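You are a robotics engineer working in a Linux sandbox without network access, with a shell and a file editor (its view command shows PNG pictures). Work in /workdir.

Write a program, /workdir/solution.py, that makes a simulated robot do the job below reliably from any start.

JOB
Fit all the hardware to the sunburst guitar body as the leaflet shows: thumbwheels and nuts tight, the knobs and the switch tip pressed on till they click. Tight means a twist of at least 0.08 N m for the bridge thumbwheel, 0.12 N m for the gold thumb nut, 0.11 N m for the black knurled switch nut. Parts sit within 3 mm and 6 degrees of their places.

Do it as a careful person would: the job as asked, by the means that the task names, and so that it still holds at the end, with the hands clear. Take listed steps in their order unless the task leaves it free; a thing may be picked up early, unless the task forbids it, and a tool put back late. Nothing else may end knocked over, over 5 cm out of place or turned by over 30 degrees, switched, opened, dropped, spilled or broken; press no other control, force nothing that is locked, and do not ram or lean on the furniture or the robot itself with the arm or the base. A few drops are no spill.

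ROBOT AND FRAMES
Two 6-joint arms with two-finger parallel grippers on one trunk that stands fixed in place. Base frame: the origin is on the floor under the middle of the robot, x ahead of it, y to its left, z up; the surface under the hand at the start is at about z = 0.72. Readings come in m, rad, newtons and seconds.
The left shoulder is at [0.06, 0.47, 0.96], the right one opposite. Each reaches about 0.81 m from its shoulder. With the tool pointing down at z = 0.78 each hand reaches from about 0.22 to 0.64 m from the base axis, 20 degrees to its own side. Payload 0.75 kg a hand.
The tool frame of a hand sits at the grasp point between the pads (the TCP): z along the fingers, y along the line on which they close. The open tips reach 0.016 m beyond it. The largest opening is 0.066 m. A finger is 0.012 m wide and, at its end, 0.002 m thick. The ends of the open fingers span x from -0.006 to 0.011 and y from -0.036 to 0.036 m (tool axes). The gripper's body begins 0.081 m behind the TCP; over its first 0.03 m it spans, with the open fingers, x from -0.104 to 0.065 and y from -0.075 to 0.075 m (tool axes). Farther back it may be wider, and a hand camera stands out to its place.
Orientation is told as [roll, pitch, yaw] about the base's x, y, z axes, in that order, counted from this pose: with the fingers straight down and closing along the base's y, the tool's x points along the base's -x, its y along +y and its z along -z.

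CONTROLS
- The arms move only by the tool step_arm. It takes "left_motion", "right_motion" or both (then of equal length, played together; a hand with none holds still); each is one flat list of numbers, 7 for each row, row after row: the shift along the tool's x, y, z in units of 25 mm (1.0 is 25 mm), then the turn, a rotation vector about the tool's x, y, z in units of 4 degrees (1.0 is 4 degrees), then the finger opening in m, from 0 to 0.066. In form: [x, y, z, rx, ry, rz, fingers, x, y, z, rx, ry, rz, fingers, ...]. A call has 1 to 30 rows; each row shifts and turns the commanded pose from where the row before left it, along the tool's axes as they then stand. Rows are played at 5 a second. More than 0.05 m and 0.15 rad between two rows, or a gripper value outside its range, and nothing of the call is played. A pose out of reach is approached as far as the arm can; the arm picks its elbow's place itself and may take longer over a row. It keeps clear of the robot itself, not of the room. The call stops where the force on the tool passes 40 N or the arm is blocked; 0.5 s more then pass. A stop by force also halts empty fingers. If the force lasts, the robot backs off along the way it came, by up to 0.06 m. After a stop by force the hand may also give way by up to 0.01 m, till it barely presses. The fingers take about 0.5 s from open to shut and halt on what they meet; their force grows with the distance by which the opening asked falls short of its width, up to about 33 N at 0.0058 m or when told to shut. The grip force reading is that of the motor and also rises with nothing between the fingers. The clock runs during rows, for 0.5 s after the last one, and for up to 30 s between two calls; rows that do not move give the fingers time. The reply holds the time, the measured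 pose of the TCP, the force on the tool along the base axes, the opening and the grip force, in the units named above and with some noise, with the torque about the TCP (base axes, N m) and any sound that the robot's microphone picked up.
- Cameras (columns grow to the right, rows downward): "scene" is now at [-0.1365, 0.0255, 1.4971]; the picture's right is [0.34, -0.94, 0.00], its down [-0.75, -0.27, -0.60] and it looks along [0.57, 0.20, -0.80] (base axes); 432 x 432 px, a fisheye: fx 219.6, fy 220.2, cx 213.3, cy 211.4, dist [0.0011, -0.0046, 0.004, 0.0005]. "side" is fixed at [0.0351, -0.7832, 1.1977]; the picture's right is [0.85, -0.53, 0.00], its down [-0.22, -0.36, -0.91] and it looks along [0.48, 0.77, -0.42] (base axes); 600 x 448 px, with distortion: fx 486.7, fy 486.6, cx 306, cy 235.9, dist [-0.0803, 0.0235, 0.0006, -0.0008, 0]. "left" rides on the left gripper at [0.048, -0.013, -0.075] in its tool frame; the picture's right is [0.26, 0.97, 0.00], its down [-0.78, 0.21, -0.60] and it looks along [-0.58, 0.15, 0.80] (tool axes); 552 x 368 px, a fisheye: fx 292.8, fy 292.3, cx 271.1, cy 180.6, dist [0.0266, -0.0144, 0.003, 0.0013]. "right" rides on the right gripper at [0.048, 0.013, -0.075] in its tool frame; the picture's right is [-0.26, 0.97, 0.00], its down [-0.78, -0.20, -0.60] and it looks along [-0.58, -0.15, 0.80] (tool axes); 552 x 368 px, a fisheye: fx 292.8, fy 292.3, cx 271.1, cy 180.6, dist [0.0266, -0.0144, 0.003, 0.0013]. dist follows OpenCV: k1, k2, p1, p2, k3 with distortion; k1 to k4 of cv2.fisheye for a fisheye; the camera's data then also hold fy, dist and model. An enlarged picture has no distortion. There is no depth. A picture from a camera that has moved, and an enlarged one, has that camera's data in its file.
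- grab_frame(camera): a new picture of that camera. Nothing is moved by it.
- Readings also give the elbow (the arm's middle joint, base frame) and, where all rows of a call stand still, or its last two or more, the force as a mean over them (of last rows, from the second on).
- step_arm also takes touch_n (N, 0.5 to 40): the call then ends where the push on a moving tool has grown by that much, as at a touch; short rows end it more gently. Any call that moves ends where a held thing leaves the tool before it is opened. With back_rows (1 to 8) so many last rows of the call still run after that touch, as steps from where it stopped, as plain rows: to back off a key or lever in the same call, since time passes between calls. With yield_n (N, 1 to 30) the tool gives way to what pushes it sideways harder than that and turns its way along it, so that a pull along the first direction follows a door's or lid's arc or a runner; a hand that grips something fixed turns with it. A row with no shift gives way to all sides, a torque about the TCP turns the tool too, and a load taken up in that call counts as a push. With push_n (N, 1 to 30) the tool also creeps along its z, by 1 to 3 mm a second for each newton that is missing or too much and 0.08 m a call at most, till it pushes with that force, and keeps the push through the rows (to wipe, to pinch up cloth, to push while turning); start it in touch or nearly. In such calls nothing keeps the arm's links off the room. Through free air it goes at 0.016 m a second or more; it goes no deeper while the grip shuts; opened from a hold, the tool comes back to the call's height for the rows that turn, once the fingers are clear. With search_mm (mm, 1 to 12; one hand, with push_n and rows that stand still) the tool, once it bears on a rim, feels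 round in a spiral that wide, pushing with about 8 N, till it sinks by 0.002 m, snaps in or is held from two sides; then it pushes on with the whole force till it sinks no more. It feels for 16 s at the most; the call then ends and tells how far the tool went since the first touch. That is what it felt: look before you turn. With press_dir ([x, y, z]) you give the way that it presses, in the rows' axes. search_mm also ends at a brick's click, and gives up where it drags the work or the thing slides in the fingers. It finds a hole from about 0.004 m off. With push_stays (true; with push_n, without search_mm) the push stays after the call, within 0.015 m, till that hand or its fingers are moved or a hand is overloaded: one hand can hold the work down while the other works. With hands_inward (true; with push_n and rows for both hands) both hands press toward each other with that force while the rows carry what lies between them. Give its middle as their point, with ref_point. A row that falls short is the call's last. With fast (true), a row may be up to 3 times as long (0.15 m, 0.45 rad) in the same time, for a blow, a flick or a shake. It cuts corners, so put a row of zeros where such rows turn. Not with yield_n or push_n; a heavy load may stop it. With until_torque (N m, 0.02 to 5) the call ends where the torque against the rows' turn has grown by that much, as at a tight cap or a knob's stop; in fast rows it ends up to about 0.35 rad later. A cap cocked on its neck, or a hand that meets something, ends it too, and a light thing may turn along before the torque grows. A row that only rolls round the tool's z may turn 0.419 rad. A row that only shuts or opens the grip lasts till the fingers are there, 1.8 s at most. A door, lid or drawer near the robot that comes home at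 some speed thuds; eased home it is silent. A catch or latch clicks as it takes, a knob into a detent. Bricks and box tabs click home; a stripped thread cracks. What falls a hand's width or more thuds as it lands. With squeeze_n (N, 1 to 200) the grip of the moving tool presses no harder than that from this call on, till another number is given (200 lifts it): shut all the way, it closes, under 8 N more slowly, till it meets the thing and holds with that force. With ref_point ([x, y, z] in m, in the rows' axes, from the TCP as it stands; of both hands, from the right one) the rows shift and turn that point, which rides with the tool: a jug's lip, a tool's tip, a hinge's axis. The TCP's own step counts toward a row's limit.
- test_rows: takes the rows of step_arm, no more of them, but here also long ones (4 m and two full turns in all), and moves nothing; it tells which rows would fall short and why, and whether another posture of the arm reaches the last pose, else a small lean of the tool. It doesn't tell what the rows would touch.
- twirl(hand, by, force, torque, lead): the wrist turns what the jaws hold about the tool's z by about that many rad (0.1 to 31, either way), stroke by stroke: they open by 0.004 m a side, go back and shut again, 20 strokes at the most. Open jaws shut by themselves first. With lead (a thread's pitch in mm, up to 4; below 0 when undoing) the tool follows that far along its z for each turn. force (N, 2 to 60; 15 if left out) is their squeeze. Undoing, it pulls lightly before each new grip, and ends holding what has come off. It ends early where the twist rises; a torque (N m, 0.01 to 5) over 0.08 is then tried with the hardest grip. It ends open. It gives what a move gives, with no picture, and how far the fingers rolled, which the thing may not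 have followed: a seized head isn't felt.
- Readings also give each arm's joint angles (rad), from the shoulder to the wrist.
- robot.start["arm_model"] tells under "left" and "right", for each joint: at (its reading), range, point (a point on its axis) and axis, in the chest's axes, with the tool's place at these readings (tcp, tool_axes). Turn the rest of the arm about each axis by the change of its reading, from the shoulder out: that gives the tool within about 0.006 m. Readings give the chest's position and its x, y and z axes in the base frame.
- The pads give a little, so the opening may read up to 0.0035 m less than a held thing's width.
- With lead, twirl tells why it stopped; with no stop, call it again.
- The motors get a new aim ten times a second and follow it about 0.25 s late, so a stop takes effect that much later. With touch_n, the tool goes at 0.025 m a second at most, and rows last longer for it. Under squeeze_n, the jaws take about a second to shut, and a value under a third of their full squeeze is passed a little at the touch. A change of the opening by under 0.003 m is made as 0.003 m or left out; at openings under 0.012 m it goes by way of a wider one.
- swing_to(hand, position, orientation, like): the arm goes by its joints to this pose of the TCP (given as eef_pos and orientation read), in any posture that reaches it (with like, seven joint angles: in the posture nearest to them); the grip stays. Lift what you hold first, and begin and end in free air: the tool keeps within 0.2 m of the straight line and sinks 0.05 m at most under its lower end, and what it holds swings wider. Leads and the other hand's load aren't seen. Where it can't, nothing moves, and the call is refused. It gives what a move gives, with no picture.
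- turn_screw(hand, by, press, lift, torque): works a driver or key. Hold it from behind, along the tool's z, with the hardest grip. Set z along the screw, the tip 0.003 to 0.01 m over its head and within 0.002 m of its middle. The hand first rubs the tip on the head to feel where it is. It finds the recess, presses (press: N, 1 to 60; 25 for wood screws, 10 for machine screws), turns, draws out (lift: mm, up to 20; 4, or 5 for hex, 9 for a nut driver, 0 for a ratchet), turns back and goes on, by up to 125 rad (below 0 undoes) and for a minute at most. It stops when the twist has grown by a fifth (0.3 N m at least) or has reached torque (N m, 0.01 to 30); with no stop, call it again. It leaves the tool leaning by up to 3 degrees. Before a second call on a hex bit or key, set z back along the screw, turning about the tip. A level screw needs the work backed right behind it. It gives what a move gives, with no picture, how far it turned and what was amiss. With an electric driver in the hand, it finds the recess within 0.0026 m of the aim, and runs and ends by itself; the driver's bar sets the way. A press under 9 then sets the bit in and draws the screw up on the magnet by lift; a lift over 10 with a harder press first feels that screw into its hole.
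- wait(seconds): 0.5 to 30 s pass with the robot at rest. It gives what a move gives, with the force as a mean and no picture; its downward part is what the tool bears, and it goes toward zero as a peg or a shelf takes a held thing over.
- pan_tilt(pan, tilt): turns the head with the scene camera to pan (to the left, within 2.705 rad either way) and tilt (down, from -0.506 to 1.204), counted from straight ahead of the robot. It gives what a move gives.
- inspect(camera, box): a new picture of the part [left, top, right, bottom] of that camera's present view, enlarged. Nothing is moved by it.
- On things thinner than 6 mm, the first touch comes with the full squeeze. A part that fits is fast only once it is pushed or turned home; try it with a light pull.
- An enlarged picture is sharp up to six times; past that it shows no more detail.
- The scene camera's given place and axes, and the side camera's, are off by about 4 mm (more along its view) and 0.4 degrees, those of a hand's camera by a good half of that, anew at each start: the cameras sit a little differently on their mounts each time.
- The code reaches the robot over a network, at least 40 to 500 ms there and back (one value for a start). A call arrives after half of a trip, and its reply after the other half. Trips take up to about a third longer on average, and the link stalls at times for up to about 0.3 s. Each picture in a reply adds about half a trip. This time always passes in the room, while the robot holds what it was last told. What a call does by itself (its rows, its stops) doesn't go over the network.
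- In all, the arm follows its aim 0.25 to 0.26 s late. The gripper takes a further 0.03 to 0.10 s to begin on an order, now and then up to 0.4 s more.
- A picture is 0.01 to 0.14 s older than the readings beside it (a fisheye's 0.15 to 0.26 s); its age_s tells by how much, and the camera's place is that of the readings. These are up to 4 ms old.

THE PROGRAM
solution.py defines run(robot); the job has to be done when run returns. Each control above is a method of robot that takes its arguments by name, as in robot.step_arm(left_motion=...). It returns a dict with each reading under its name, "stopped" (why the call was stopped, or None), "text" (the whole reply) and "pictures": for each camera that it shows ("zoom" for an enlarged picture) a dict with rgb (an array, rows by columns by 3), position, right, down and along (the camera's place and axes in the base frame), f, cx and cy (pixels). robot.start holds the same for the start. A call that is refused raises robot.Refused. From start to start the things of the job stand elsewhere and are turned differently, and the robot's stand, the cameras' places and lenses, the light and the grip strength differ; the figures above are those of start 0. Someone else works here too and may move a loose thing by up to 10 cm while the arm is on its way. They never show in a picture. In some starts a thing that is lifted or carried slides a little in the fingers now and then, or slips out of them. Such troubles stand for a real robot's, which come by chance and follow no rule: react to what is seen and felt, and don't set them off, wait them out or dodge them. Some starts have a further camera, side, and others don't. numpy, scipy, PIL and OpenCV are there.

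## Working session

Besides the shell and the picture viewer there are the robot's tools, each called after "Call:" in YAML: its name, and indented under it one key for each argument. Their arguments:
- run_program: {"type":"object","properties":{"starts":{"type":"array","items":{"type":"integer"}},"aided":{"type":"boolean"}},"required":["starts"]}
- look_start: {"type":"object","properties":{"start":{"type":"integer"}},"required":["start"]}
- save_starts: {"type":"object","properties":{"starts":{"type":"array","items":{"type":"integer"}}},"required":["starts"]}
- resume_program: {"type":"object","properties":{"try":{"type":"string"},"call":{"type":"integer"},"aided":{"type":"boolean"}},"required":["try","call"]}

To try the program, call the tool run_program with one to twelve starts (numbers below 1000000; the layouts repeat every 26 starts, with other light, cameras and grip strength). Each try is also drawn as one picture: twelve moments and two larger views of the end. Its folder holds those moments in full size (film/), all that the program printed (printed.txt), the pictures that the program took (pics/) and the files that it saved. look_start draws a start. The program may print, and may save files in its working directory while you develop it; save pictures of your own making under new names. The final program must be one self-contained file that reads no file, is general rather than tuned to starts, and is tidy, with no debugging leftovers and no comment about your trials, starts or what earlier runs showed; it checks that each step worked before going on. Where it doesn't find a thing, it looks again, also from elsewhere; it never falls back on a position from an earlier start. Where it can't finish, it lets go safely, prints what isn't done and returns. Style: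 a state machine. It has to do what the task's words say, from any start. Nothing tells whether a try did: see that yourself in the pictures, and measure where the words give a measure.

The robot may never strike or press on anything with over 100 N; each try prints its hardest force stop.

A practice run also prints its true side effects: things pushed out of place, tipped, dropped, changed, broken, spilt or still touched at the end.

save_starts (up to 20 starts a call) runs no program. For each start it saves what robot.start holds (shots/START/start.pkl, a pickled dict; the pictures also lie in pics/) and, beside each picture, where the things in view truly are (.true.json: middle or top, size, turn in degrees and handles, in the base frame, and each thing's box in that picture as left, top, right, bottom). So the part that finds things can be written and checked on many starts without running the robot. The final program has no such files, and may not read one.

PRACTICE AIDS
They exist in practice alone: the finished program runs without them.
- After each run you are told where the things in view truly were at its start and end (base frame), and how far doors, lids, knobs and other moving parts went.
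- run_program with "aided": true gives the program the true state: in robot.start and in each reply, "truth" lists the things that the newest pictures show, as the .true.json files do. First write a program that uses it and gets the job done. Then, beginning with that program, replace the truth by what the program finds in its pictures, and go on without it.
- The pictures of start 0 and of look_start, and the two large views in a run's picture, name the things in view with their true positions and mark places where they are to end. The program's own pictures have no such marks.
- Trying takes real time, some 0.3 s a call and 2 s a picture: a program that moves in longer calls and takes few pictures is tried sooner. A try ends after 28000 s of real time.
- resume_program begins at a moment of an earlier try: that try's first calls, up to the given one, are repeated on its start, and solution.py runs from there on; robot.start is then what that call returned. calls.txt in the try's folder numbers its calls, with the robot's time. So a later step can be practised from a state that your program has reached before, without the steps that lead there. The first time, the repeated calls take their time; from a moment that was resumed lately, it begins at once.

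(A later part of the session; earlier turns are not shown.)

```bash
cd /workdir && wc -l src/*.py && cat src/a_head.py src/b_geometry.py
```

```text
    16 src/a_head.py
   134 src/b_geometry.py
   184 src/c_shape.py
   297 src/d_models.py
   266 src/e_vision.py
   259 src/f_world.py
   165 src/g_arm.py
   236 src/h_find.py
    71 src/i_survey.py
   267 src/j_plan.py
   231 src/k_handle.py
   304 src/l_job.py
    83 src/y_debug.py
  2513 total
"""Fits the hardware to the sunburst guitar body, in the order of the leaflet."""
import enum
import functools
import math

import cv2
import numpy as np

cv2.setNumThreads(1)
MM = 0.001
DEG = math.pi / 180
UP = np.array([0.0, 0.0, 1.0])


class Mishap(Exception):
    """Something did not go as planned."""


# ---------------------------------------------------------------- geometry

def unit(v):
    return v / (np.linalg.norm(v, axis=-1, keepdims=True) + 1e-12)


def dot(a, b):
    return (a * b).sum(-1)


def wrap(angle, period=2 * math.pi):
    return (angle + period / 2) % period - period / 2


def rot(vector):
    return cv2.Rodrigues(np.array(vector, float))[0]


def rot_y(angle):
    c, s = math.cos(angle), math.sin(angle)
    return np.array([[c, 0, s], [0, 1, 0], [-s, 0, c]])


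def rot_z(angle):
    c, s = math.cos(angle), math.sin(angle)
    return np.array([[c, -s, 0], [s, c, 0], [0, 0, 1]])


def rotvec(R):
    v = np.array([R[2, 1] - R[1, 2], R[0, 2] - R[2, 0], R[1, 0] - R[0, 1]]) / 2
    s, c = math.sqrt(v @ v), (R[0, 0] + R[1, 1] + R[2, 2] - 1) / 2
    if c < -0.9:
        return cv2.Rodrigues(np.ascontiguousarray(R[:3, :3]))[0].ravel()
    return v * math.atan2(s, c) / s if s > 1e-12 else v


def pose(R=None, p=None):
    T = np.eye(4)
    if R is not None:
        T[:3, :3] = R
    if p is not None:
        T[:3, 3] = p
    return T


def shift(x=0.0, y=0.0, z=0.0):
    return pose(p=(x, y, z))


def raised(T, height):
    return shift(z=height) @ T


def turned_about(T, point, vector):
    return pose(rot(vector), point) @ shift(*-point) @ T


def inv(T):
    return pose(T[:3, :3].T, -T[:3, 3] @ T[:3, :3])


def carry(T, points):
    return points @ T[:3, :3].T + T[:3, 3]


def nudge(x):
    """The pose for a shift and a rotation vector."""
    return pose(rot(x[3:]), x[:3])


def apart(a, b):
    """Shift and rotation vector from pose a to pose b, in the frame they are given in."""
    return np.r_[b[:3, 3] - a[:3, 3], rotvec(b[:3, :3] @ a[:3, :3].T)]


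def between(a, b, share):
    d = apart(a, b) * share
    return pose(rot(d[3:]) @ a[:3, :3], a[:3, 3] + d[:3])


def heading(T):
    return math.atan2(T[1, 0] - T[0, 1], T[0, 0] + T[1, 1])


def lean(T):
    return math.acos(min(1.0, max(-1.0, T[2, 2])))


def spread(shifts, turns):
    """A covariance from the standard deviations of three shifts (mm) and three turns (degrees)."""
    return np.diag(np.r_[np.ones(3) * shifts * MM, np.ones(3) * turns * DEG] ** 2)


class Chain:
    """Closed-form kinematics of one arm: waist, shoulder, elbow and a three-axis wrist."""

    def __init__(self, model, chest):
        joints = [0, 1, 3, 4, 5, 6]
        points = np.array(model["point"])[joints] + chest
        self.shoulder = points[1]
        self.upper = np.linalg.norm(points[2] - points[1])
        self.fore = np.linalg.norm(points[4] - points[2])
        self.hand = np.linalg.norm(np.array(model["tcp"]) + chest - points[4])
        self.kink = math.atan2(0.05955, 0.3)
        self.range = np.array(model["range"])[joints]

    def forward(self, q):
        waist, a, b = rot_z(q[0]), q[1] + self.kink, q[1] + q[2]
        wrist = waist @ (self.upper * math.sin(a) + self.fore * math.sin(b), 0,
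                         self.upper * math.cos(a) + self.fore * math.cos(b))
        R = waist @ rot_y(b) @ rot_z(q[3]) @ rot_y(q[4]) @ rot_z(q[5])
        return pose(R, self.shoulder + wrist + self.hand * R[:, 2])

    def wrist(self, T):
        """The wrist as seen from the shoulder, for one pose of the tool or many."""
        return T[..., :3, 3] - self.hand * T[..., :3, 2] - self.shoulder

    def stretch(self, T):
        return np.linalg.norm(self.wrist(T), axis=-1)

    def inverse(self, T):
        """Joint angles for one pose of the tool or many; beyond its reach the arm is stretched."""
        x, y, z = np.moveaxis(self.wrist(T), -1, 0)
        out, waist = np.hypot(x, y), np.arctan2(y, x)
        cosine = (out * out + z * z - self.upper ** 2 - self.fore ** 2) / (2 * self.upper * self.fore)
        bend = np.arccos(np.clip(cosine, -1, 0.9999))
        a = np.arctan2(out, z) - np.arctan2(self.fore * np.sin(bend), self.upper + self.fore * np.cos(bend))
        c, s, cw, sw = (turn(angle)[..., None] for angle in (a + bend, waist) for turn in (np.cos, np.sin))
        level, across = cw * T[..., 0, :3] + sw * T[..., 1, :3], cw * T[..., 1, :3] - sw * T[..., 0, :3]
        under, along = c * level - s * T[..., 2, :3], s * level + c * T[..., 2, :3]
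        return np.stack([waist, a - self.kink, bend + self.kink, np.arctan2(across[..., 2], under[..., 2]),
                         np.arccos(np.clip(along[..., 2], -1, 1)), np.arctan2(along[..., 1], -along[..., 0])], -1)
```

```bash
cd /workdir && cat src/g_arm.py
```

```text
# ---------------------------------------------------------------- arms

SIDES = ("left", "right")
DOWN = np.diag([-1.0, 1.0, -1.0])
OPEN = 0.066
JOINT_STIFFNESS = np.array([43, 265, 227, 10.4, 37, 10.4])


def tool_reading(reply, side):
    roll, pitch, yaw = reply[side + "_orientation"]
    return pose(rot_z(yaw) @ rot_y(pitch) @ rot((roll, 0, 0)) @ DOWN, reply[side + "_eef_pos"])


def hand_pose(point, bearing, tilt=0.0):
    """The tool at a point, its camera looking along a bearing, its fingers leaning that way by tilt."""
    return pose(rot_z(bearing) @ rot_y(-tilt) @ DOWN, point)


class Arm:
    """One arm. Each joint trails its command by a bias, which is learnt, and by up to its friction band."""

    def __init__(self, robot, world, side):
        self.robot, self.world, self.side, self.chain = robot, world, side, world.chain[side]
        self.joints = self.command = self.chain.inverse(tool_reading(robot.start, side))
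        self.bias, self.bias_doubt = np.zeros(6), 9.0
        self.opening, self.load, self.heard = OPEN, None, ""
        self.note(robot.start)

    def note(self, reply):
        joints = self.chain.inverse(tool_reading(reply, self.side))
        self.world.moved(self.side, joints - self.joints)
        self.bias_doubt += 6 * min(0.5, abs(joints - self.joints).max())
        self.joints = self.world.joints[self.side] = joints
        self.gap = reply[self.side + "_finger_gap"]
        self.heard += "".join(line for line in reply["text"].splitlines() if line.startswith("heard"))
        self.force = np.array(reply[self.side + "_contact_force"])  #D
        self.moment = np.array(reply[self.side + "_moment"])  #D

    def tool(self):
        return self.world.tool(self.side, self.joints)

    def joints_for(self, T):
        return self.chain.inverse(T) - self.world.offsets(self.side)

    def bearing(self, point):
        return math.atan2(point[1] - self.chain.shoulder[1], point[0] - self.chain.shoulder[0])

    def pushing(self, joints, force):
        """The joint angles to aim at so that fingertips that are held fast push straight down with a force."""
        height = lambda q: carry(self.chain.forward(q), np.array([3, 0, 14]) * MM)[2]
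        levers = np.array([height(joints + step) - height(joints) for step in np.eye(6) * 1e-4]) / 1e-4
        return joints - force * levers / JOINT_STIFFNESS

    def row(self, a, b):
        """The shift and the turn, in the units of a row, from one command to the next."""
        step = inv(self.chain.forward(a)) @ self.chain.forward(b)
        return np.r_[step[:3, 3] / 0.025, rotvec(step) / (4 * DEG)]

    def commands(self, path, longest):
        """Commands that lead the joints through a path, each joint pressed to the edge of its friction band."""
        commands, joints = [self.command], self.joints
        lag = self.command - self.bias - joints
        for goal in path:
            reach, change = math.hypot(*self.chain.wrist(self.chain.forward(goal))[:2]), goal - joints
            band = np.array([2.2, 30 * reach, 6.4, 2.8, 3.7, 2.6]) * 1e-3
            lag, joints = np.clip(lag + band * change * abs(change) / 0.6e-3 ** 2, -band, band), goal
            ahead = goal + self.bias + lag
            length = np.linalg.norm(self.row(commands[-1], ahead).reshape(2, 3), axis=1).max()
            commands += list(np.linspace(commands[-1], ahead, 2 + int(length / longest))[1:])
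        return commands[1:]

    def play(self, path, opening=None, rest=0, touching=False, **options):
        """Runs a path of joint angles; tells whether it was ended by the torque that the options name.

        Unless the hand ends touching something, what it missed the path's end by goes into the bias.
        """
        self.opening = self.opening if opening is None else min(opening, OPEN)
        commands = self.commands(path, 5.7 if options.get("fast") else 1.95)
        commands += [commands[-1] if commands else self.command] * rest
        for first in range(0, len(commands), 30):
            batch = [self.command] + commands[first:first + 30]
            rows = [round(float(value), 5) for a, b in zip(batch, batch[1:]) for value in (*self.row(a, b), self.opening)]
            try:
                reply = self.robot.step_arm(**{self.side + "_motion": rows}, **options)
            except self.robot.Refused as refusal:
                raise Mishap(str(refusal)) from refusal
            self.note(reply)
            note_play(self, reply, path, touching, options)  #D
            self.command = self.joints if reply["stopped"] else batch[-1]
            if reply["stopped"]:
                self.bias_doubt += 2
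                if "until_torque" in options and "torque" in reply["stopped"]:
                    return True
                raise Mishap(reply["stopped"])
        if not touching:
            gain = (self.bias_doubt + 0.1) / (self.bias_doubt + 1.1)
            self.bias, self.bias_doubt = self.bias + gain * (path[-1] - self.joints), gain
        if self.load and not self.holds():
            raise Mishap("the part has left the fingers")
        return False

    def holds(self):
        return self.load and self.gap > self.load - 4.5 * MM

    def close_on(self, width, least=None):
        """Shuts the fingers, and checks that they hold something of about that width."""
        self.play([], 0.0, rest=2, touching=True)
        if not (least or width) - 4.5 * MM < self.gap < width + 2.5 * MM:
            raise Mishap("the fingers closed on %.0f mm, not on %.0f mm" % (self.gap / MM, width / MM))
        self.load, self.bias_doubt = least or width, self.bias_doubt + 0.5

    def let_go(self, opening):
        self.load = None
        self.play([], opening, rest=1, touching=True)

    @staticmethod
    def shares(a, b, pace):
        """How far along a move each row gets; the last rows are shorter."""
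        d = apart(a, b)
        count = max(np.linalg.norm(d[:3]) / pace, np.linalg.norm(d[3:]) / min(0.11, 4 * pace), 1)
        steps = np.ones(math.ceil(count))
        if count > 1.5:
            steps = np.r_[0.5, steps[1:], 0.5, 0.2]
        return np.cumsum(steps) / steps.sum()

    def line(self, goal, pace=0.03, start=None):
        """Joint angles along a straight move of the true tool."""
        start = self.tool() if start is None else start
        return [self.joints_for(between(start, goal, share)) for share in self.shares(start, goal, pace)]

    def sweep(self, goal, start=None):
        """Joint angles along a move by the joints that neither sinks nor swings out far ahead."""
        start = self.tool() if start is None else start
        a, b = self.chain.inverse(start), self.chain.inverse(goal)
        fine = [self.chain.forward(a + (b - a) * share) for share in np.linspace(0, 1, 9)]
        steps = np.array([apart(p, q) for p, q in zip(fine, fine[1:])])
        count = 8 * max(np.linalg.norm(steps[:, :3], axis=1).max() / 0.034, np.linalg.norm(steps[:, 3:], axis=1).max() / 0.115)
        path = []
        for share in self.shares(shift(), shift(count * 0.03), 0.03):
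            T = self.chain.forward(a + (b - a) * share)
            T[2, 3] = max(T[2, 3], start[2, 3] + share * (goal[2, 3] - start[2, 3]))
            T[0, 3] = np.clip(T[0, 3], min(start[0, 3], goal[0, 3]), max(start[0, 3], goal[0, 3], 0.5))
            path.append(self.joints_for(T))
        return path

    def go(self, goal, pace=0.03, **options):
        return self.play(self.line(goal, pace), **options)

    def settle(self, goal, slack, pace=0.008):
        """Goes to a pose until the readings lie within a slack of it, which is narrower for the height."""
        for _ in range(5):
            if self.misses(goal) < slack:
                break
            self.go(goal, pace, rest=1)

    def misses(self, goal):
        return np.linalg.norm(apart(goal, self.tool())[:5] * (1, 1, 1.4, 0.03, 0.03))

    def picture(self, box=None):
        reply = self.robot.grab_frame(camera=self.side) if box is None else self.robot.inspect(camera=self.side, box=box)
        view = self.world.view(next(iter(reply["pictures"].values())), self.side, self.gap)
        keep_picture(view, self.world)  #D
        return view
```

```bash
cd /workdir && cat src/k_handle.py
```

```text
# ---------------------------------------------------------------- handling

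CLEARANCE, HARDEST_PUSH = 0.042, 30
HELD = (spread(0.08, 0.15), spread(np.array([1.5, 0.4, 1.5]), np.array([1.5, 5, 1.5])),
        spread(np.array([4, 0.6, 4]), np.array([3, 14, 3])))
SEATED = (spread(0.1, 0.1), spread(np.array([0.7, 0.7, 3]), 2), spread(4, 8))


def travel(arm, goal, opening=None):
    """Goes to a pose by way of a height at which the hand and its load clear everything."""
    world, here = arm.world, arm.aimed()
    way = apart(here, goal)
    if np.linalg.norm(way[:2]) > 0.02 or np.linalg.norm(way[3:]) > 0.25:
        points = np.vstack([finger_points(60), HAND_CORNERS] + [
            carry(part.local, part.kind.corners) for part in world.parts if part.parent == arm.side])
        up, over = (raised(T, max(0.0, world.body()[2, 3] + CLEARANCE - carry(T, points)[:, 2].min())) for T in (here, goal))
        path = arm.line(up) if up[2, 3] > here[2, 3] + 2 * MM else []
        arm.play(path + arm.sweep(raised(over, 8 * MM), up), opening)
    arm.go(goal, 0.02, opening=opening, rest=1)


def rise(arm):
    arm.go(raised(arm.tool(), HOVER), 0.012, rest=1)


def look(arm, points=None, jumps=()):
    """Takes a picture, enlarged round the points if there are any, and updates the world from it."""
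    world = arm.world
    box = None if points is None else zoom_box(world, arm.side, arm.tool() @ world.lens(arm.side), points, 110, 1.25)
    return world.take_in(arm.picture(box), jumps)


def around(world, part, *points):
    """The corners of a part, and some room round further points."""
    return np.vstack([carry(world.pose_of(part), part.kind.corners)] + [ball(point, 0.02) for point in points])


def vantage(arm, point, distance, bearing):
    """A pose from which a hand's camera sees a point between the fingers: steeply, and about along a bearing."""
    lens = arm.world.mount[arm.side][:3, 3]
    back = shift(*-(lens + distance * unit(np.array([-0.36, -lens[1] / 0.091, 1]))))
    turns, tilts = np.mgrid[-180:180:15, -17:44:12].reshape(2, -1)
    poses = np.array([hand_pose(point, bearing + turn * DEG, tilt * DEG) for turn, tilt in zip(turns, tilts)]) @ back
    costs = 0.3 * posture_costs(arm, poses) + ((tilts + 17) / 20) ** 2 + (turns / 70) ** 2
    room = Room(arm.world, point)
    return next((poses[i] for i in np.argsort(costs) if costs[i] + room.cost(arm, poses[i], OPEN) < BLOCKED), None)


def take_tile(arm, T, point):
    """Goes to a pose and takes an enlarged picture round a point, to search for parts in."""
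    world = arm.world
    travel(arm, T, OPEN)
    look(arm)
    view = arm.picture(zoom_box(world, arm.side, arm.tool() @ world.lens(arm.side), [point], 240))
    trace("TAG", view.number, "tile", point * 1e3)  #D
    world.take_in(view)
    return Tile(world, view)


def aligned(kind, T, like):
    """The pose T of a part, spun about its axis as near to another pose as its symmetry allows."""
    turn = heading(inv(T) @ like)
    return T @ pose(rot_z(turn if kind.round else math.pi * round(turn / math.pi)))


def see_lying(arm, part):
    """Looks closely at a loose part; tells whether it lies about where it did."""
    world, T = arm.world, arm.world.pose_of(part)
    level = abs(part.kind.leans - lean(T)).min() < 5 * DEG
    jumps = [at_rest(T, sideways, turn) + spread(0.3, 0.2 if level else 3) for sideways, turn in ((0.1, 0.1), (3, 5), (9, 18))]
    seen = look(arm, around(world, part, carry(T, part.kind.middle)), jumps)
    trace("LYING", part.kind.name, part.parent, seen, part.quality, apart(T, world.pose_of(part)) * 1e3)  #D
    return seen and part.quality > (0.42 if part.parent == "board" else 0.3)


def see_held(arm, part, *points):
    """Looks at a held part, and gives its height above the body."""
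    world = arm.world
    if not look(arm, around(world, part, *points), HELD):
        raise Mishap("the part is not seen in the fingers")
    note_status(world, part)  #D
    return (inv(world.body()) @ world.pose_of(part))[2, 3]


def close_in(arm, part, goal):
    """Lowers the open fingers round a part, to the pose that goal() gives, looking on the way."""
    for height in (8 * MM, 0, 0, 0):
        arm.go(raised(goal(), height), 0.008, rest=1)
        look(arm, around(arm.world, part), SEATED[:2])
        miss = apart(goal(), arm.tool())[:3]
        trace("grasp miss", miss * 1e3)  #D
        if np.linalg.norm(miss) < 1.6 * MM and abs(miss[2]) < 1.0 * MM:
            return
    if np.linalg.norm(miss) > 2.5 * MM:
        raise Mishap("the fingers do not get round the part")


def take_hold(arm, part, grasp):
    """Shuts the fingers on a part, which squares it to their faces, and follows it in the hand from then on."""
    world, kind, tool = arm.world, part.kind, grasp.tool
    if kind.height < 3 * MM:
        arm.go(raised(arm.aimed(), -2.5 * MM), 0.0015, rest=1, touching=True)
    miss = apart(np.eye(4), inv(arm.tool()) @ aligned(kind, world.pose_of(part), arm.tool() @ inv(tool)) @ tool)
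    arm.close_on(grasp.width, min(grasp.width, kind.grip_width))
    if grasp.skew:
        skews = np.linspace(0, grasp.skew, 12)
        tool = pose(rot_z(np.interp(arm.gap + MM, skewed_width(kind, skews), skews) - grasp.skew)) @ tool
    part.parent, part.local = arm.side, nudge(miss * (1, 0, 1, 0, 1, 0)) @ inv(tool)
    world.track(part, spread(np.array([0.8, 0.5, 0.8]), np.array([1.5, 2.5, 8 if grasp.skew else 1.5])))


def set_down(arm, part, parent, hold):
    """Sets a held part down in the pose of a hold, and lets go."""
    world = arm.world

    def goal(height):
        T = world.frame(parent) @ hold.pose @ inv(part.local)
        tips = carry(T, finger_points(round(hold.gap / MM)))
        return raised(T, max(height, (world.support(tips) - tips[:, 2]).max()))

    travel(arm, goal(HOVER))
    look(arm)
    arm.go(goal(7 * MM), 0.01, rest=1)
    look(arm, None, HELD)
    arm.go(goal(0.0), 0.004, rest=1, touching=True)
    part.parent, part.local, world.tracked = parent, hold.pose, None
    arm.let_go(hold.gap)
    rise(arm)


def wiggle(arm, start, radius, depth):
    """Joint angles that circle ever wider round a pose of the tool, come back to the middle and sink."""
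    shares = np.linspace(0, 1, 12)[1:]
    radii = radius * np.minimum(1, 0.35 + 1.7 * shares)
    circle = [shift(r * math.cos(14.3 * s), r * math.sin(14.3 * s), -MM * s) for r, s in zip(radii, shares)]
    return [arm.joints_for(T @ start) for T in circle + [shift(z=-z) for z in np.linspace(MM, depth, 3)]]


def insert(arm, part, step, turn):
    """Feeds a held part onto its seat and slides it down as far as it goes without force."""
    world = arm.world
    goal = lambda z: world.body() @ step.place(z, turn) @ inv(part.local)
    height = lambda: see_held(arm, part, carry(world.body(), step.place(max(step.final, 0))[:3, 3]))
    aside = world.body()[:3, 1] * -math.copysign(step.aside, goal(0)[:3, 0] @ world.body()[:3, 1])
    travel(arm, shift(*aside) @ goal(step.entry + 20 * MM))
    if not look(arm):
        raise Mishap("the body is not seen")
    height()
    arm.go(goal(step.entry + 7 * MM), 0.008, rest=1)
    height()
    for attempt in range(6):
        arm.go(goal(step.entry + 2.5 * MM), 0.003, rest=1)
        height()
        if step.shallow:
            arm.go(goal(step.release - MM), 0.0015, rest=1, touching=True)
            if height() < step.entry + MM and step.offset(inv(world.body()) @ world.pose_of(part)) < (0.8 + 0.1 * attempt) * MM:
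                return
        else:
            touch = goal(step.entry - 1.5 * MM)
            arm.play(arm.line(touch, 0.0015) + wiggle(arm, touch, 1.6 * MM, (3 + 0.6 * attempt) * MM), rest=1, touching=True)
            if height() < step.entry - 1.7 * MM:
                break
    else:
        raise Mishap("the part does not find its seat")
    for z in ((step.entry + step.release) / 2 - 2 * MM, step.release - 0.5 * MM, step.release - 2 * MM):
        arm.go(goal(z), 0.003, rest=1, touching=True)
        if height() < step.release + MM:
            break


def press(arm):
    """Pushes the gripped part down ever harder until it clicks, then eases off; tells whether it did click."""
    clicked, start = lambda: "snap" in arm.heard or "click" in arm.heard, arm.joints
    for force in range(3, HARDEST_PUSH + 1, 3):
        if not clicked():
            arm.play([arm.pushing(start, force - 1.5), arm.pushing(start, force)], rest=1, touching=True)
    arm.play(np.linspace(arm.aim, arm.joints, 6)[1:], touching=True)
    return clicked()


def arc(arm, step, tool, bearings, heights, pace=8 * DEG):
    """Joint angles that take a grasp round a seat's axis, between two bearings and two heights."""
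    rows = max(1, math.ceil(abs(bearings[1] - bearings[0]) / pace))
    return [arm.joints_for(arm.world.body() @ step.place(z, bearing) @ tool)
            for bearing, z in np.linspace(*np.array([bearings, heights]).T, rows + 1)[1:]]


def stroke(arm, step, tool, bearings, z):
    """Turns the gripped part from one bearing toward the other; gives the angle turned and whether it went stiff."""
    lead = step.pitch * (bearings[1] - bearings[0]) / (2 * math.pi)
    stiff = arm.play(arc(arm, step, tool, bearings, (z, max(z + lead, step.final - MM))), touching=True, until_torque=step.twist)
    T, middle = inv(arm.world.body()) @ arm.tool() @ inv(tool), sum(bearings) / 2
    return bearings[0] - middle - wrap(heading(T) - middle), stiff or step.offset(T) > 3 * MM


def see_seated(arm, part, step, jumps):
    """Looks at the body, then closely at a part on its seat; tells whether the part is seen."""
    world = arm.world
    look(arm)
    world.track(part, spread(np.array([0.3, 0.3, 1.5]), 0.7))
    return look(arm, around(world, part, carry(world.body(), step.place(max(step.final, 0))[:3, 3])), jumps)


def screw_down(arm, part, step, hold):
    """Turns a gripped nut, stroke by stroke, until it stays stiff or comes down no farther; tells whether it is home."""
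    world, tool, (first, last) = arm.world, hold.grasp.tool, hold.bearings
    upright = tool[2, 2] < -0.98
    z = mark = part.local[2, 3]
    stops = idle = unseen = 0
    while True:
        span = min(first - last, (48 if stops else 150 if z < step.final + 1.2 * MM else 360) * DEG)
        turned, stiff = stroke(arm, step, tool, (first, first - span), z - (0.3 if idle < 4 else 2) * MM)
        stops = (stops + 1 if turned < 35 * DEG else 1) if stiff else 0
        idle, unseen = idle + turned + 0.2, unseen + turned
        z = max(z - step.pitch * turned / (2 * math.pi), step.final)
        arm.let_go(hold.gap)
        back = arc(arm, step, tool, (first - turned, first), (z + 0.3 * MM,) * 2, (18 if upright else 8) * DEG)
        arm.play(back, rest=1, fast=bool(upright))
        if stiff or unseen > 2.4:
            part.local, unseen = step.place(z), 0
            world.loosen("body", (0.3 * MM, 0.3 * MM, 0.1 * DEG))
            see_seated(arm, part, step, SEATED[:1])
            z = part.local[2, 3]
            mark, idle = (z, 0) if z < mark - 0.4 * MM else (mark, idle)
        trace("STROKE turned", turned / DEG, "stiff", stiff, "z %.2f" % (z / MM), (part.local[:2, 3] - step.at) * 1e3, "idle", idle, "q", part.quality)  #D
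        if stops >= 3 or idle > 14:
            return z < step.final + 2.2 * MM
        arm.go(world.body() @ step.place(z, first) @ tool, 0.003)
        arm.close_on(hold.grasp.width)
```

```bash
cd /workdir && cat src/l_job.py
```

```text
# ---------------------------------------------------------------- the job

class Step:
    """One part to fit. Its underside meets the seat at entry, slides to release, and is home at final (mm)."""

    def __init__(self, name, at, entry, release, final=None, pitch=0.0, twist=0.0, aside=0.0):
        self.kind, self.at, self.aside = KINDS[name], np.array(at) * MM, aside * MM
        self.pitch, self.twist = pitch * MM, twist
        self.entry, self.release, self.final = entry * MM, release * MM, (release if final is None else final) * MM
        self.clicks, self.shallow = name.endswith(("knob", "tip")), entry - release < 3
        self.turns = (self.release - self.final) / self.pitch if pitch else 0

    def place(self, z, turn=0.0):
        return pose(rot_z(turn), (*self.at, z))

    def offset(self, T):
        return np.linalg.norm(T[:2, 3] - self.at)

    def square(self, T):
        """Whether a pose on the body is over the seat, upright and turned the right way."""
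        turned = not self.kind.round and abs(wrap(heading(T), math.pi)) > 5 * DEG
        return self.offset(T) < 2.8 * MM and lean(T) < 5 * DEG and not turned


STEPS = (*(Step("thumbwheel", at, 21.1, 4.2, 1.8, pitch=0.75, twist=0.11) for at in POSTS),
         Step("tailpiece", (0, STUDS[0][1]), 22.1, 3.0, aside=28),
         Step("bridge", (0, POSTS[0][1]), 21.1, 8.0, aside=28),
         *(Step("thumb nut", at, 22.1, 22.1, 15.0, pitch=1.0, twist=0.13) for at in STUDS),
         *(Step(name, cavity[:2], 0, -CAVITY_DEPTH)
           for name, cavity in zip(("black pickup", "copper coil", "cream pickup"), CAVITIES)),
         *(Step("pickup ring", cavity[:2], 12.7, 0) for cavity in (CAVITIES[0], CAVITIES[2])),
         Step("coil cover", (0, 0), 12.4, 0),
         *(Step(name, at, 13.2, 4.9, 2.4) for name, at in zip(("amber knob",) * 2 + ("black knob",) * 2, POTS)),
         Step("jack", JACK_HOLE, 0, -18),
         Step("washer", SWITCH, 9.1, 4.5, 0),
         Step("switch nut", SWITCH, 9.1, 7.4, 1.6, pitch=1.0, twist=0.12),
         Step("switch tip", SWITCH, 23.1, 14.0, 10.0))

State = enum.Enum("State", "SURVEY NEXT PLAN SEARCH PICK CARRY INSERT PRESS RELEASE CHECK REGRIP SCREW RECOVER GIVE_UP DONE")


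class Job:
    """The state machine. Each state is the method of its name, which gives the state that follows."""

    TRIES = 14

    def __init__(self, robot):
        self.world = World(robot.start)
        self.arms = [Arm(robot, self.world, side) for side in SIDES]
        self.head, self.arm, self.steps = Head(robot, self.world), self.arms[0], list(STEPS)
        self.step = self.part = self.route = self.hold = self.last_seen = None
        self.tries, self.doubts, self.fastened, self.felt = 0, 0, False, False
        self.steps = dev_steps(self.steps)  #D

    def run(self):
        state = State.SURVEY
        while state is not State.DONE:
            self.tries += state in (State.PICK, State.SEARCH, State.REGRIP, State.RECOVER)
            if self.tries > self.TRIES:
                state = State.GIVE_UP
            note_state(self, state)  #D
            try:
                state = getattr(self, state.name.lower())()
            except (Mishap, ValueError, IndexError, cv2.error) as mishap:
                print("%s: %s" % (self.step.kind.name if self.step else "survey", mishap))
                note_mishap(self, state, mishap)  #D
                state = State.DONE if state is State.GIVE_UP else State.RECOVER

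    def use(self, arm):
        """Makes an arm the working one, after parking the other."""
        if arm is not self.arm:
            travel(self.arm, park_pose(self.arm))
        self.arm = arm
        return arm

    def tiles(self, spots, distance):
        """Pictures round points, each taken by the nearer arm and turned by an angle from its bearing."""
        tiles = []
        for point, turn in spots:
            for arm in sorted(self.arms, key=lambda arm: np.linalg.norm(arm.chain.shoulder - point)):
                T = vantage(arm, point, distance, arm.bearing(point) + turn * DEG)
                if T is not None:
                    tiles.append(take_tile(self.use(arm), T, point))
                    break
        return tiles

    def scan(self, spots, distance, kinds):
        tiles = self.tiles(spots, distance)
        if tiles:
            take_stock(self.world, tiles, kinds)
            take_stock(self.world, tiles, doubtful(self.world), thorough=True)
        note_stock(self.world)  #D

    def examine(self, kind):
        """Looks closely, from two sides, at each find of a kind that is unsure or does not stand upright."""
        world = self.world
        for _ in range(3):
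            unsure = [part for part in world.loose(kind) if not part.find.examined
                      and (part.find.quality < SURE or lean(part.local) > 10 * DEG)]
            if unsure:
                point = carry(world.pose_of(unsure[0]), kind.middle)
                self.scan([(point, -70), (point, 70)], 0.22, [kind])
                for part in world.loose(kind):
                    part.find.examined |= np.linalg.norm(world.pose_of(part)[:3, 3] - point) < 0.04

    def survey(self):
        world = self.world
        for arm in self.arms:
            arm.play(arm.sweep(park_pose(arm)))
        world.take_in(self.head.turn_to(world.body()[:3, 3]))
        world.take_in(self.head.picture(carry(world.board(), np.c_[box_core(200, 250), np.zeros(4)] * MM)))
        for arm in self.arms:
            if not calibrate(self.use(arm)):
                raise Mishap("the %s hand does not see the body" % arm.side)
        rows = ((0.12, 0.34), (0.03, 0.38), (-0.06, 0.34), (-0.15, 0.38))
        spots = [(carry(world.board(), np.array([x, side * y, 0])), 0) for side in (-1, 1) for x, y in rows]
        self.last_seen = spots[1][0]
        self.scan(spots, 0.33, list(KINDS.values()))
        return State.NEXT

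    def next(self):
        if not self.steps:
            self.park()
            print("All the hardware is fitted.")
            return State.DONE
        self.step, self.part, self.tries = self.steps.pop(0), None, 0
        self.world.loosen("body", (0.7 * MM, 0.7 * MM, 0.25 * DEG))
        return State.PLAN

    def plan(self):
        if self.part not in self.world.parts:
            self.examine(self.step.kind)
        parts = [self.part] if self.part in self.world.parts else self.world.loose(self.step.kind)
        for self.part in sorted(parts, key=lambda part: (part.parent != "body", lean(part.local) > 10 * DEG)):
            self.route = Route(self.world, self.arms, self.part, self.step)
            self.hold = self.route.first_hold()
            note_plan(self)  #D
            if self.hold:
                return State.PICK
        return State.SEARCH

    def search(self):
        """Looks for the part where it was last seen, then ever farther from there, then from other sides."""
        world, kind = self.world, self.step.kind
        if self.part in world.parts:
            self.last_seen = carry(world.pose_of(self.part), kind.middle)
            world.parts.remove(self.part)
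        self.part = world.tracked = None
        near = np.r_[self.last_seen[:2], world.support(self.last_seen[None])]
        batches = [[(near + (0.03, 0, 0), -50), (near - (0.03, 0, 0), 50)]]
        for turn, xs, ys in ((0, (0.11, -0.02, -0.15), np.arange(-2, 3) * 0.18), (80, (0.16, 0.04, -0.08, -0.2), np.arange(-3, 4) * 0.17)):
            grid = carry(world.board(), np.array([(x, y, 0) for x in xs for y in ys]))
            grid[:, 2] = world.support(grid)
            grid = grid[np.argsort(np.linalg.norm(grid - near, axis=1))]
            batches += [[(point, turn) for point in sorted(grid[i:i + 4], key=lambda p: p[1])] for i in range(0, len(grid), 4)]
        for batch in batches:
            self.scan(batch, 0.31, [kind])
            self.examine(kind)
            if sum(part.kind is kind for part in world.parts) == COUNTS[kind.name]:
                break
        return State.PLAN if world.loose(kind) else State.GIVE_UP

    def pick(self):
        world, part, hold = self.world, self.part, self.hold
        arm, planned = self.use(hold.arm), lambda: world.frame(part.parent) @ hold.pose
        found = lambda: aligned(part.kind, world.pose_of(part), planned())
        self.last_seen, self.doubts, self.fastened, self.felt = found()[:3, 3], 0, False, False
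        travel(arm, raised(planned() @ hold.grasp.tool, HOVER), hold.gap)
        look(arm)
        world.track(part, at_rest(found(), 2.5, 4))
        if not see_lying(arm, part):
            return State.SEARCH
        moved = apart(planned(), found())
        if np.linalg.norm(moved[:3]) > 5 * MM or np.linalg.norm(moved[3:]) > 10 * DEG:
            return State.PLAN
        close_in(arm, part, lambda: found() @ hold.grasp.tool)
        take_hold(arm, part, hold.grasp)
        rise(arm)
        return State.CARRY

    def carry(self):
        arm, part, planned = self.arm, self.part, self.hold.grasp
        see_held(arm, part)
        trace("HELD", arm.gap * 1e3, apart(inv(planned.tool), part.local) * 1e3, part.quality)  #D
        way = (self.route.next_stop(arm, Grasp(inv(part.local), planned.width, exact=planned.exact))
               or self.route.next_stop(arm, planned))
        if way is None:
            return State.GIVE_UP
        stop, self.hold = way
        trace("WAY", "goal" if stop.step else stop.parent, self.hold.cost, stop.to_go, self.hold.pose[:3, 3] * 1e3)  #D
        if stop is self.route.goal:
            return State.INSERT
        set_down(arm, part, stop.parent, self.hold)
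        return State.PLAN

    def insert(self):
        arm, part, step = self.arm, self.part, self.step
        arm.heard = ""
        insert(arm, part, step, heading(self.hold.pose))
        tool = inv(part.local)
        self.world.track(part, spread(np.array([0.4, 0.4, 1.5]), 1), "body")
        if step.pitch:
            stroke(arm, step, tool, self.hold.bearings, min(part.local[2, 3], step.release) - 1.5 * MM)
        return State.PRESS if step.clicks else State.RELEASE

    def press(self):
        self.fastened = press(self.arm)
        return State.RELEASE

    def release(self):
        self.arm.let_go(self.hold.gap)
        rise(self.arm)
        return State.CHECK

    def check(self):
        """Looks at the part on its seat, and decides whether it is home, needs more work, or has to be taken again."""
        world, arm, part, step = self.world, self.arm, self.part, self.step
        seen = see_seated(arm, part, step, SEATED)
        note_check(self, seen)  #D
        if not seen and not self.felt and not self.fastened:
            return State.REGRIP if self.doubts < 2 else State.SEARCH
        z, fastening = part.local[2, 3], step.pitch or step.clicks
        fast = self.fastened or step.pitch and z < step.release - 1.5 * MM and step.offset(part.local) < 4 * MM
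        if not fast and (not step.square(part.local) or z > step.entry + 1.5 * MM):
            return State.PLAN
        if fastening and not self.fastened:
            return State.REGRIP
        if not fastening and z > step.final + 2.5 * MM:
            return State.PLAN
        part.fitted, part.local, world.tracked = True, step.place(step.final), None
        print("Fitted: %s" % step.kind.name)
        return State.NEXT

    def regrip(self):
        """Grips the part where it sits on its seat, to turn it, to press it or to feel that it is there."""
        world, part, step = self.world, self.part, self.step
        stop = Stop(world, part, "body", step.place(min(part.local[2, 3], step.release) if step.pitch else part.local[2, 3]), step)
        holds = [hold for arm in self.arms for hold in stop.holds(arm, grasps_of(part.kind))]
        hold = min(holds, key=lambda hold: hold.cost + (hold.grasp.handicap + 0.5 * (hold.arm is not self.arm) if hold.arm else 0))
        if hold.arm is None:
            return State.SEARCH
        arm, self.hold = self.use(hold.arm), hold
        note_plan(self)  #D
        goal = lambda: world.body() @ step.place(part.local[2, 3], heading(hold.pose)) @ hold.grasp.tool
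        travel(arm, raised(goal(), HOVER), hold.gap)
        look(arm)
        close_in(arm, part, goal)
        arm.heard, self.doubts = "", self.doubts + 1
        arm.close_on(hold.grasp.width)
        self.doubts, self.felt = 0, True
        return State.SCREW if step.pitch else State.PRESS if step.clicks else State.RELEASE

    def screw(self):
        self.fastened = screw_down(self.arm, self.part, self.step, self.hold)
        rise(self.arm)
        return State.CHECK if self.fastened or self.part.local[2, 3] < self.step.release - 1.5 * MM else State.PLAN

    def recover(self):
        """Gets clear after a mishap, and finds out where the part is."""
        world, arm, part = self.world, self.arm, self.part
        if self.step is None:
            return State.SURVEY
        held = part in world.parts and part.parent == arm.side
        if held and arm.holds():
            rise(arm)
            world.loosen("body", (2 * MM, 2 * MM, 0.7 * DEG))
            look(arm)
            if look(arm, around(world, part), HELD):
                return State.CARRY
            self.put_aside()
            return State.SEARCH
        if held:
            world.track(part, spread(3, 8), "body")
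            part.local[2, 3], self.doubts = self.step.release, 2
        arm.let_go(max(arm.opening, arm.gap + 8 * MM, self.step.kind.grip_width + 6 * MM))
        rise(arm)
        self.felt = False
        on_seat = part in world.parts and part.parent == "body" and self.step.offset(part.local) < 4 * MM
        return State.CHECK if on_seat else State.SEARCH

    def put_aside(self):
        way = self.route.next_stop(self.arm, self.hold.grasp, True)
        if way:
            set_down(self.arm, self.part, way[0].parent, way[1])

    def park(self):
        for arm in self.arms:
            travel(arm, park_pose(arm))

    def give_up(self):
        print("Not done: " + ", ".join(step.kind.name for step in [self.step] + self.steps if step))
        if self.part and self.part.parent == self.arm.side:
            self.put_aside()
        self.arm.let_go(max(self.arm.opening, self.arm.gap + 6 * MM))
        rise(self.arm)
        if dev_go_on(self): return State.NEXT  #D
        self.park()
        return State.DONE


def run(robot):
    Job(robot).run()
```

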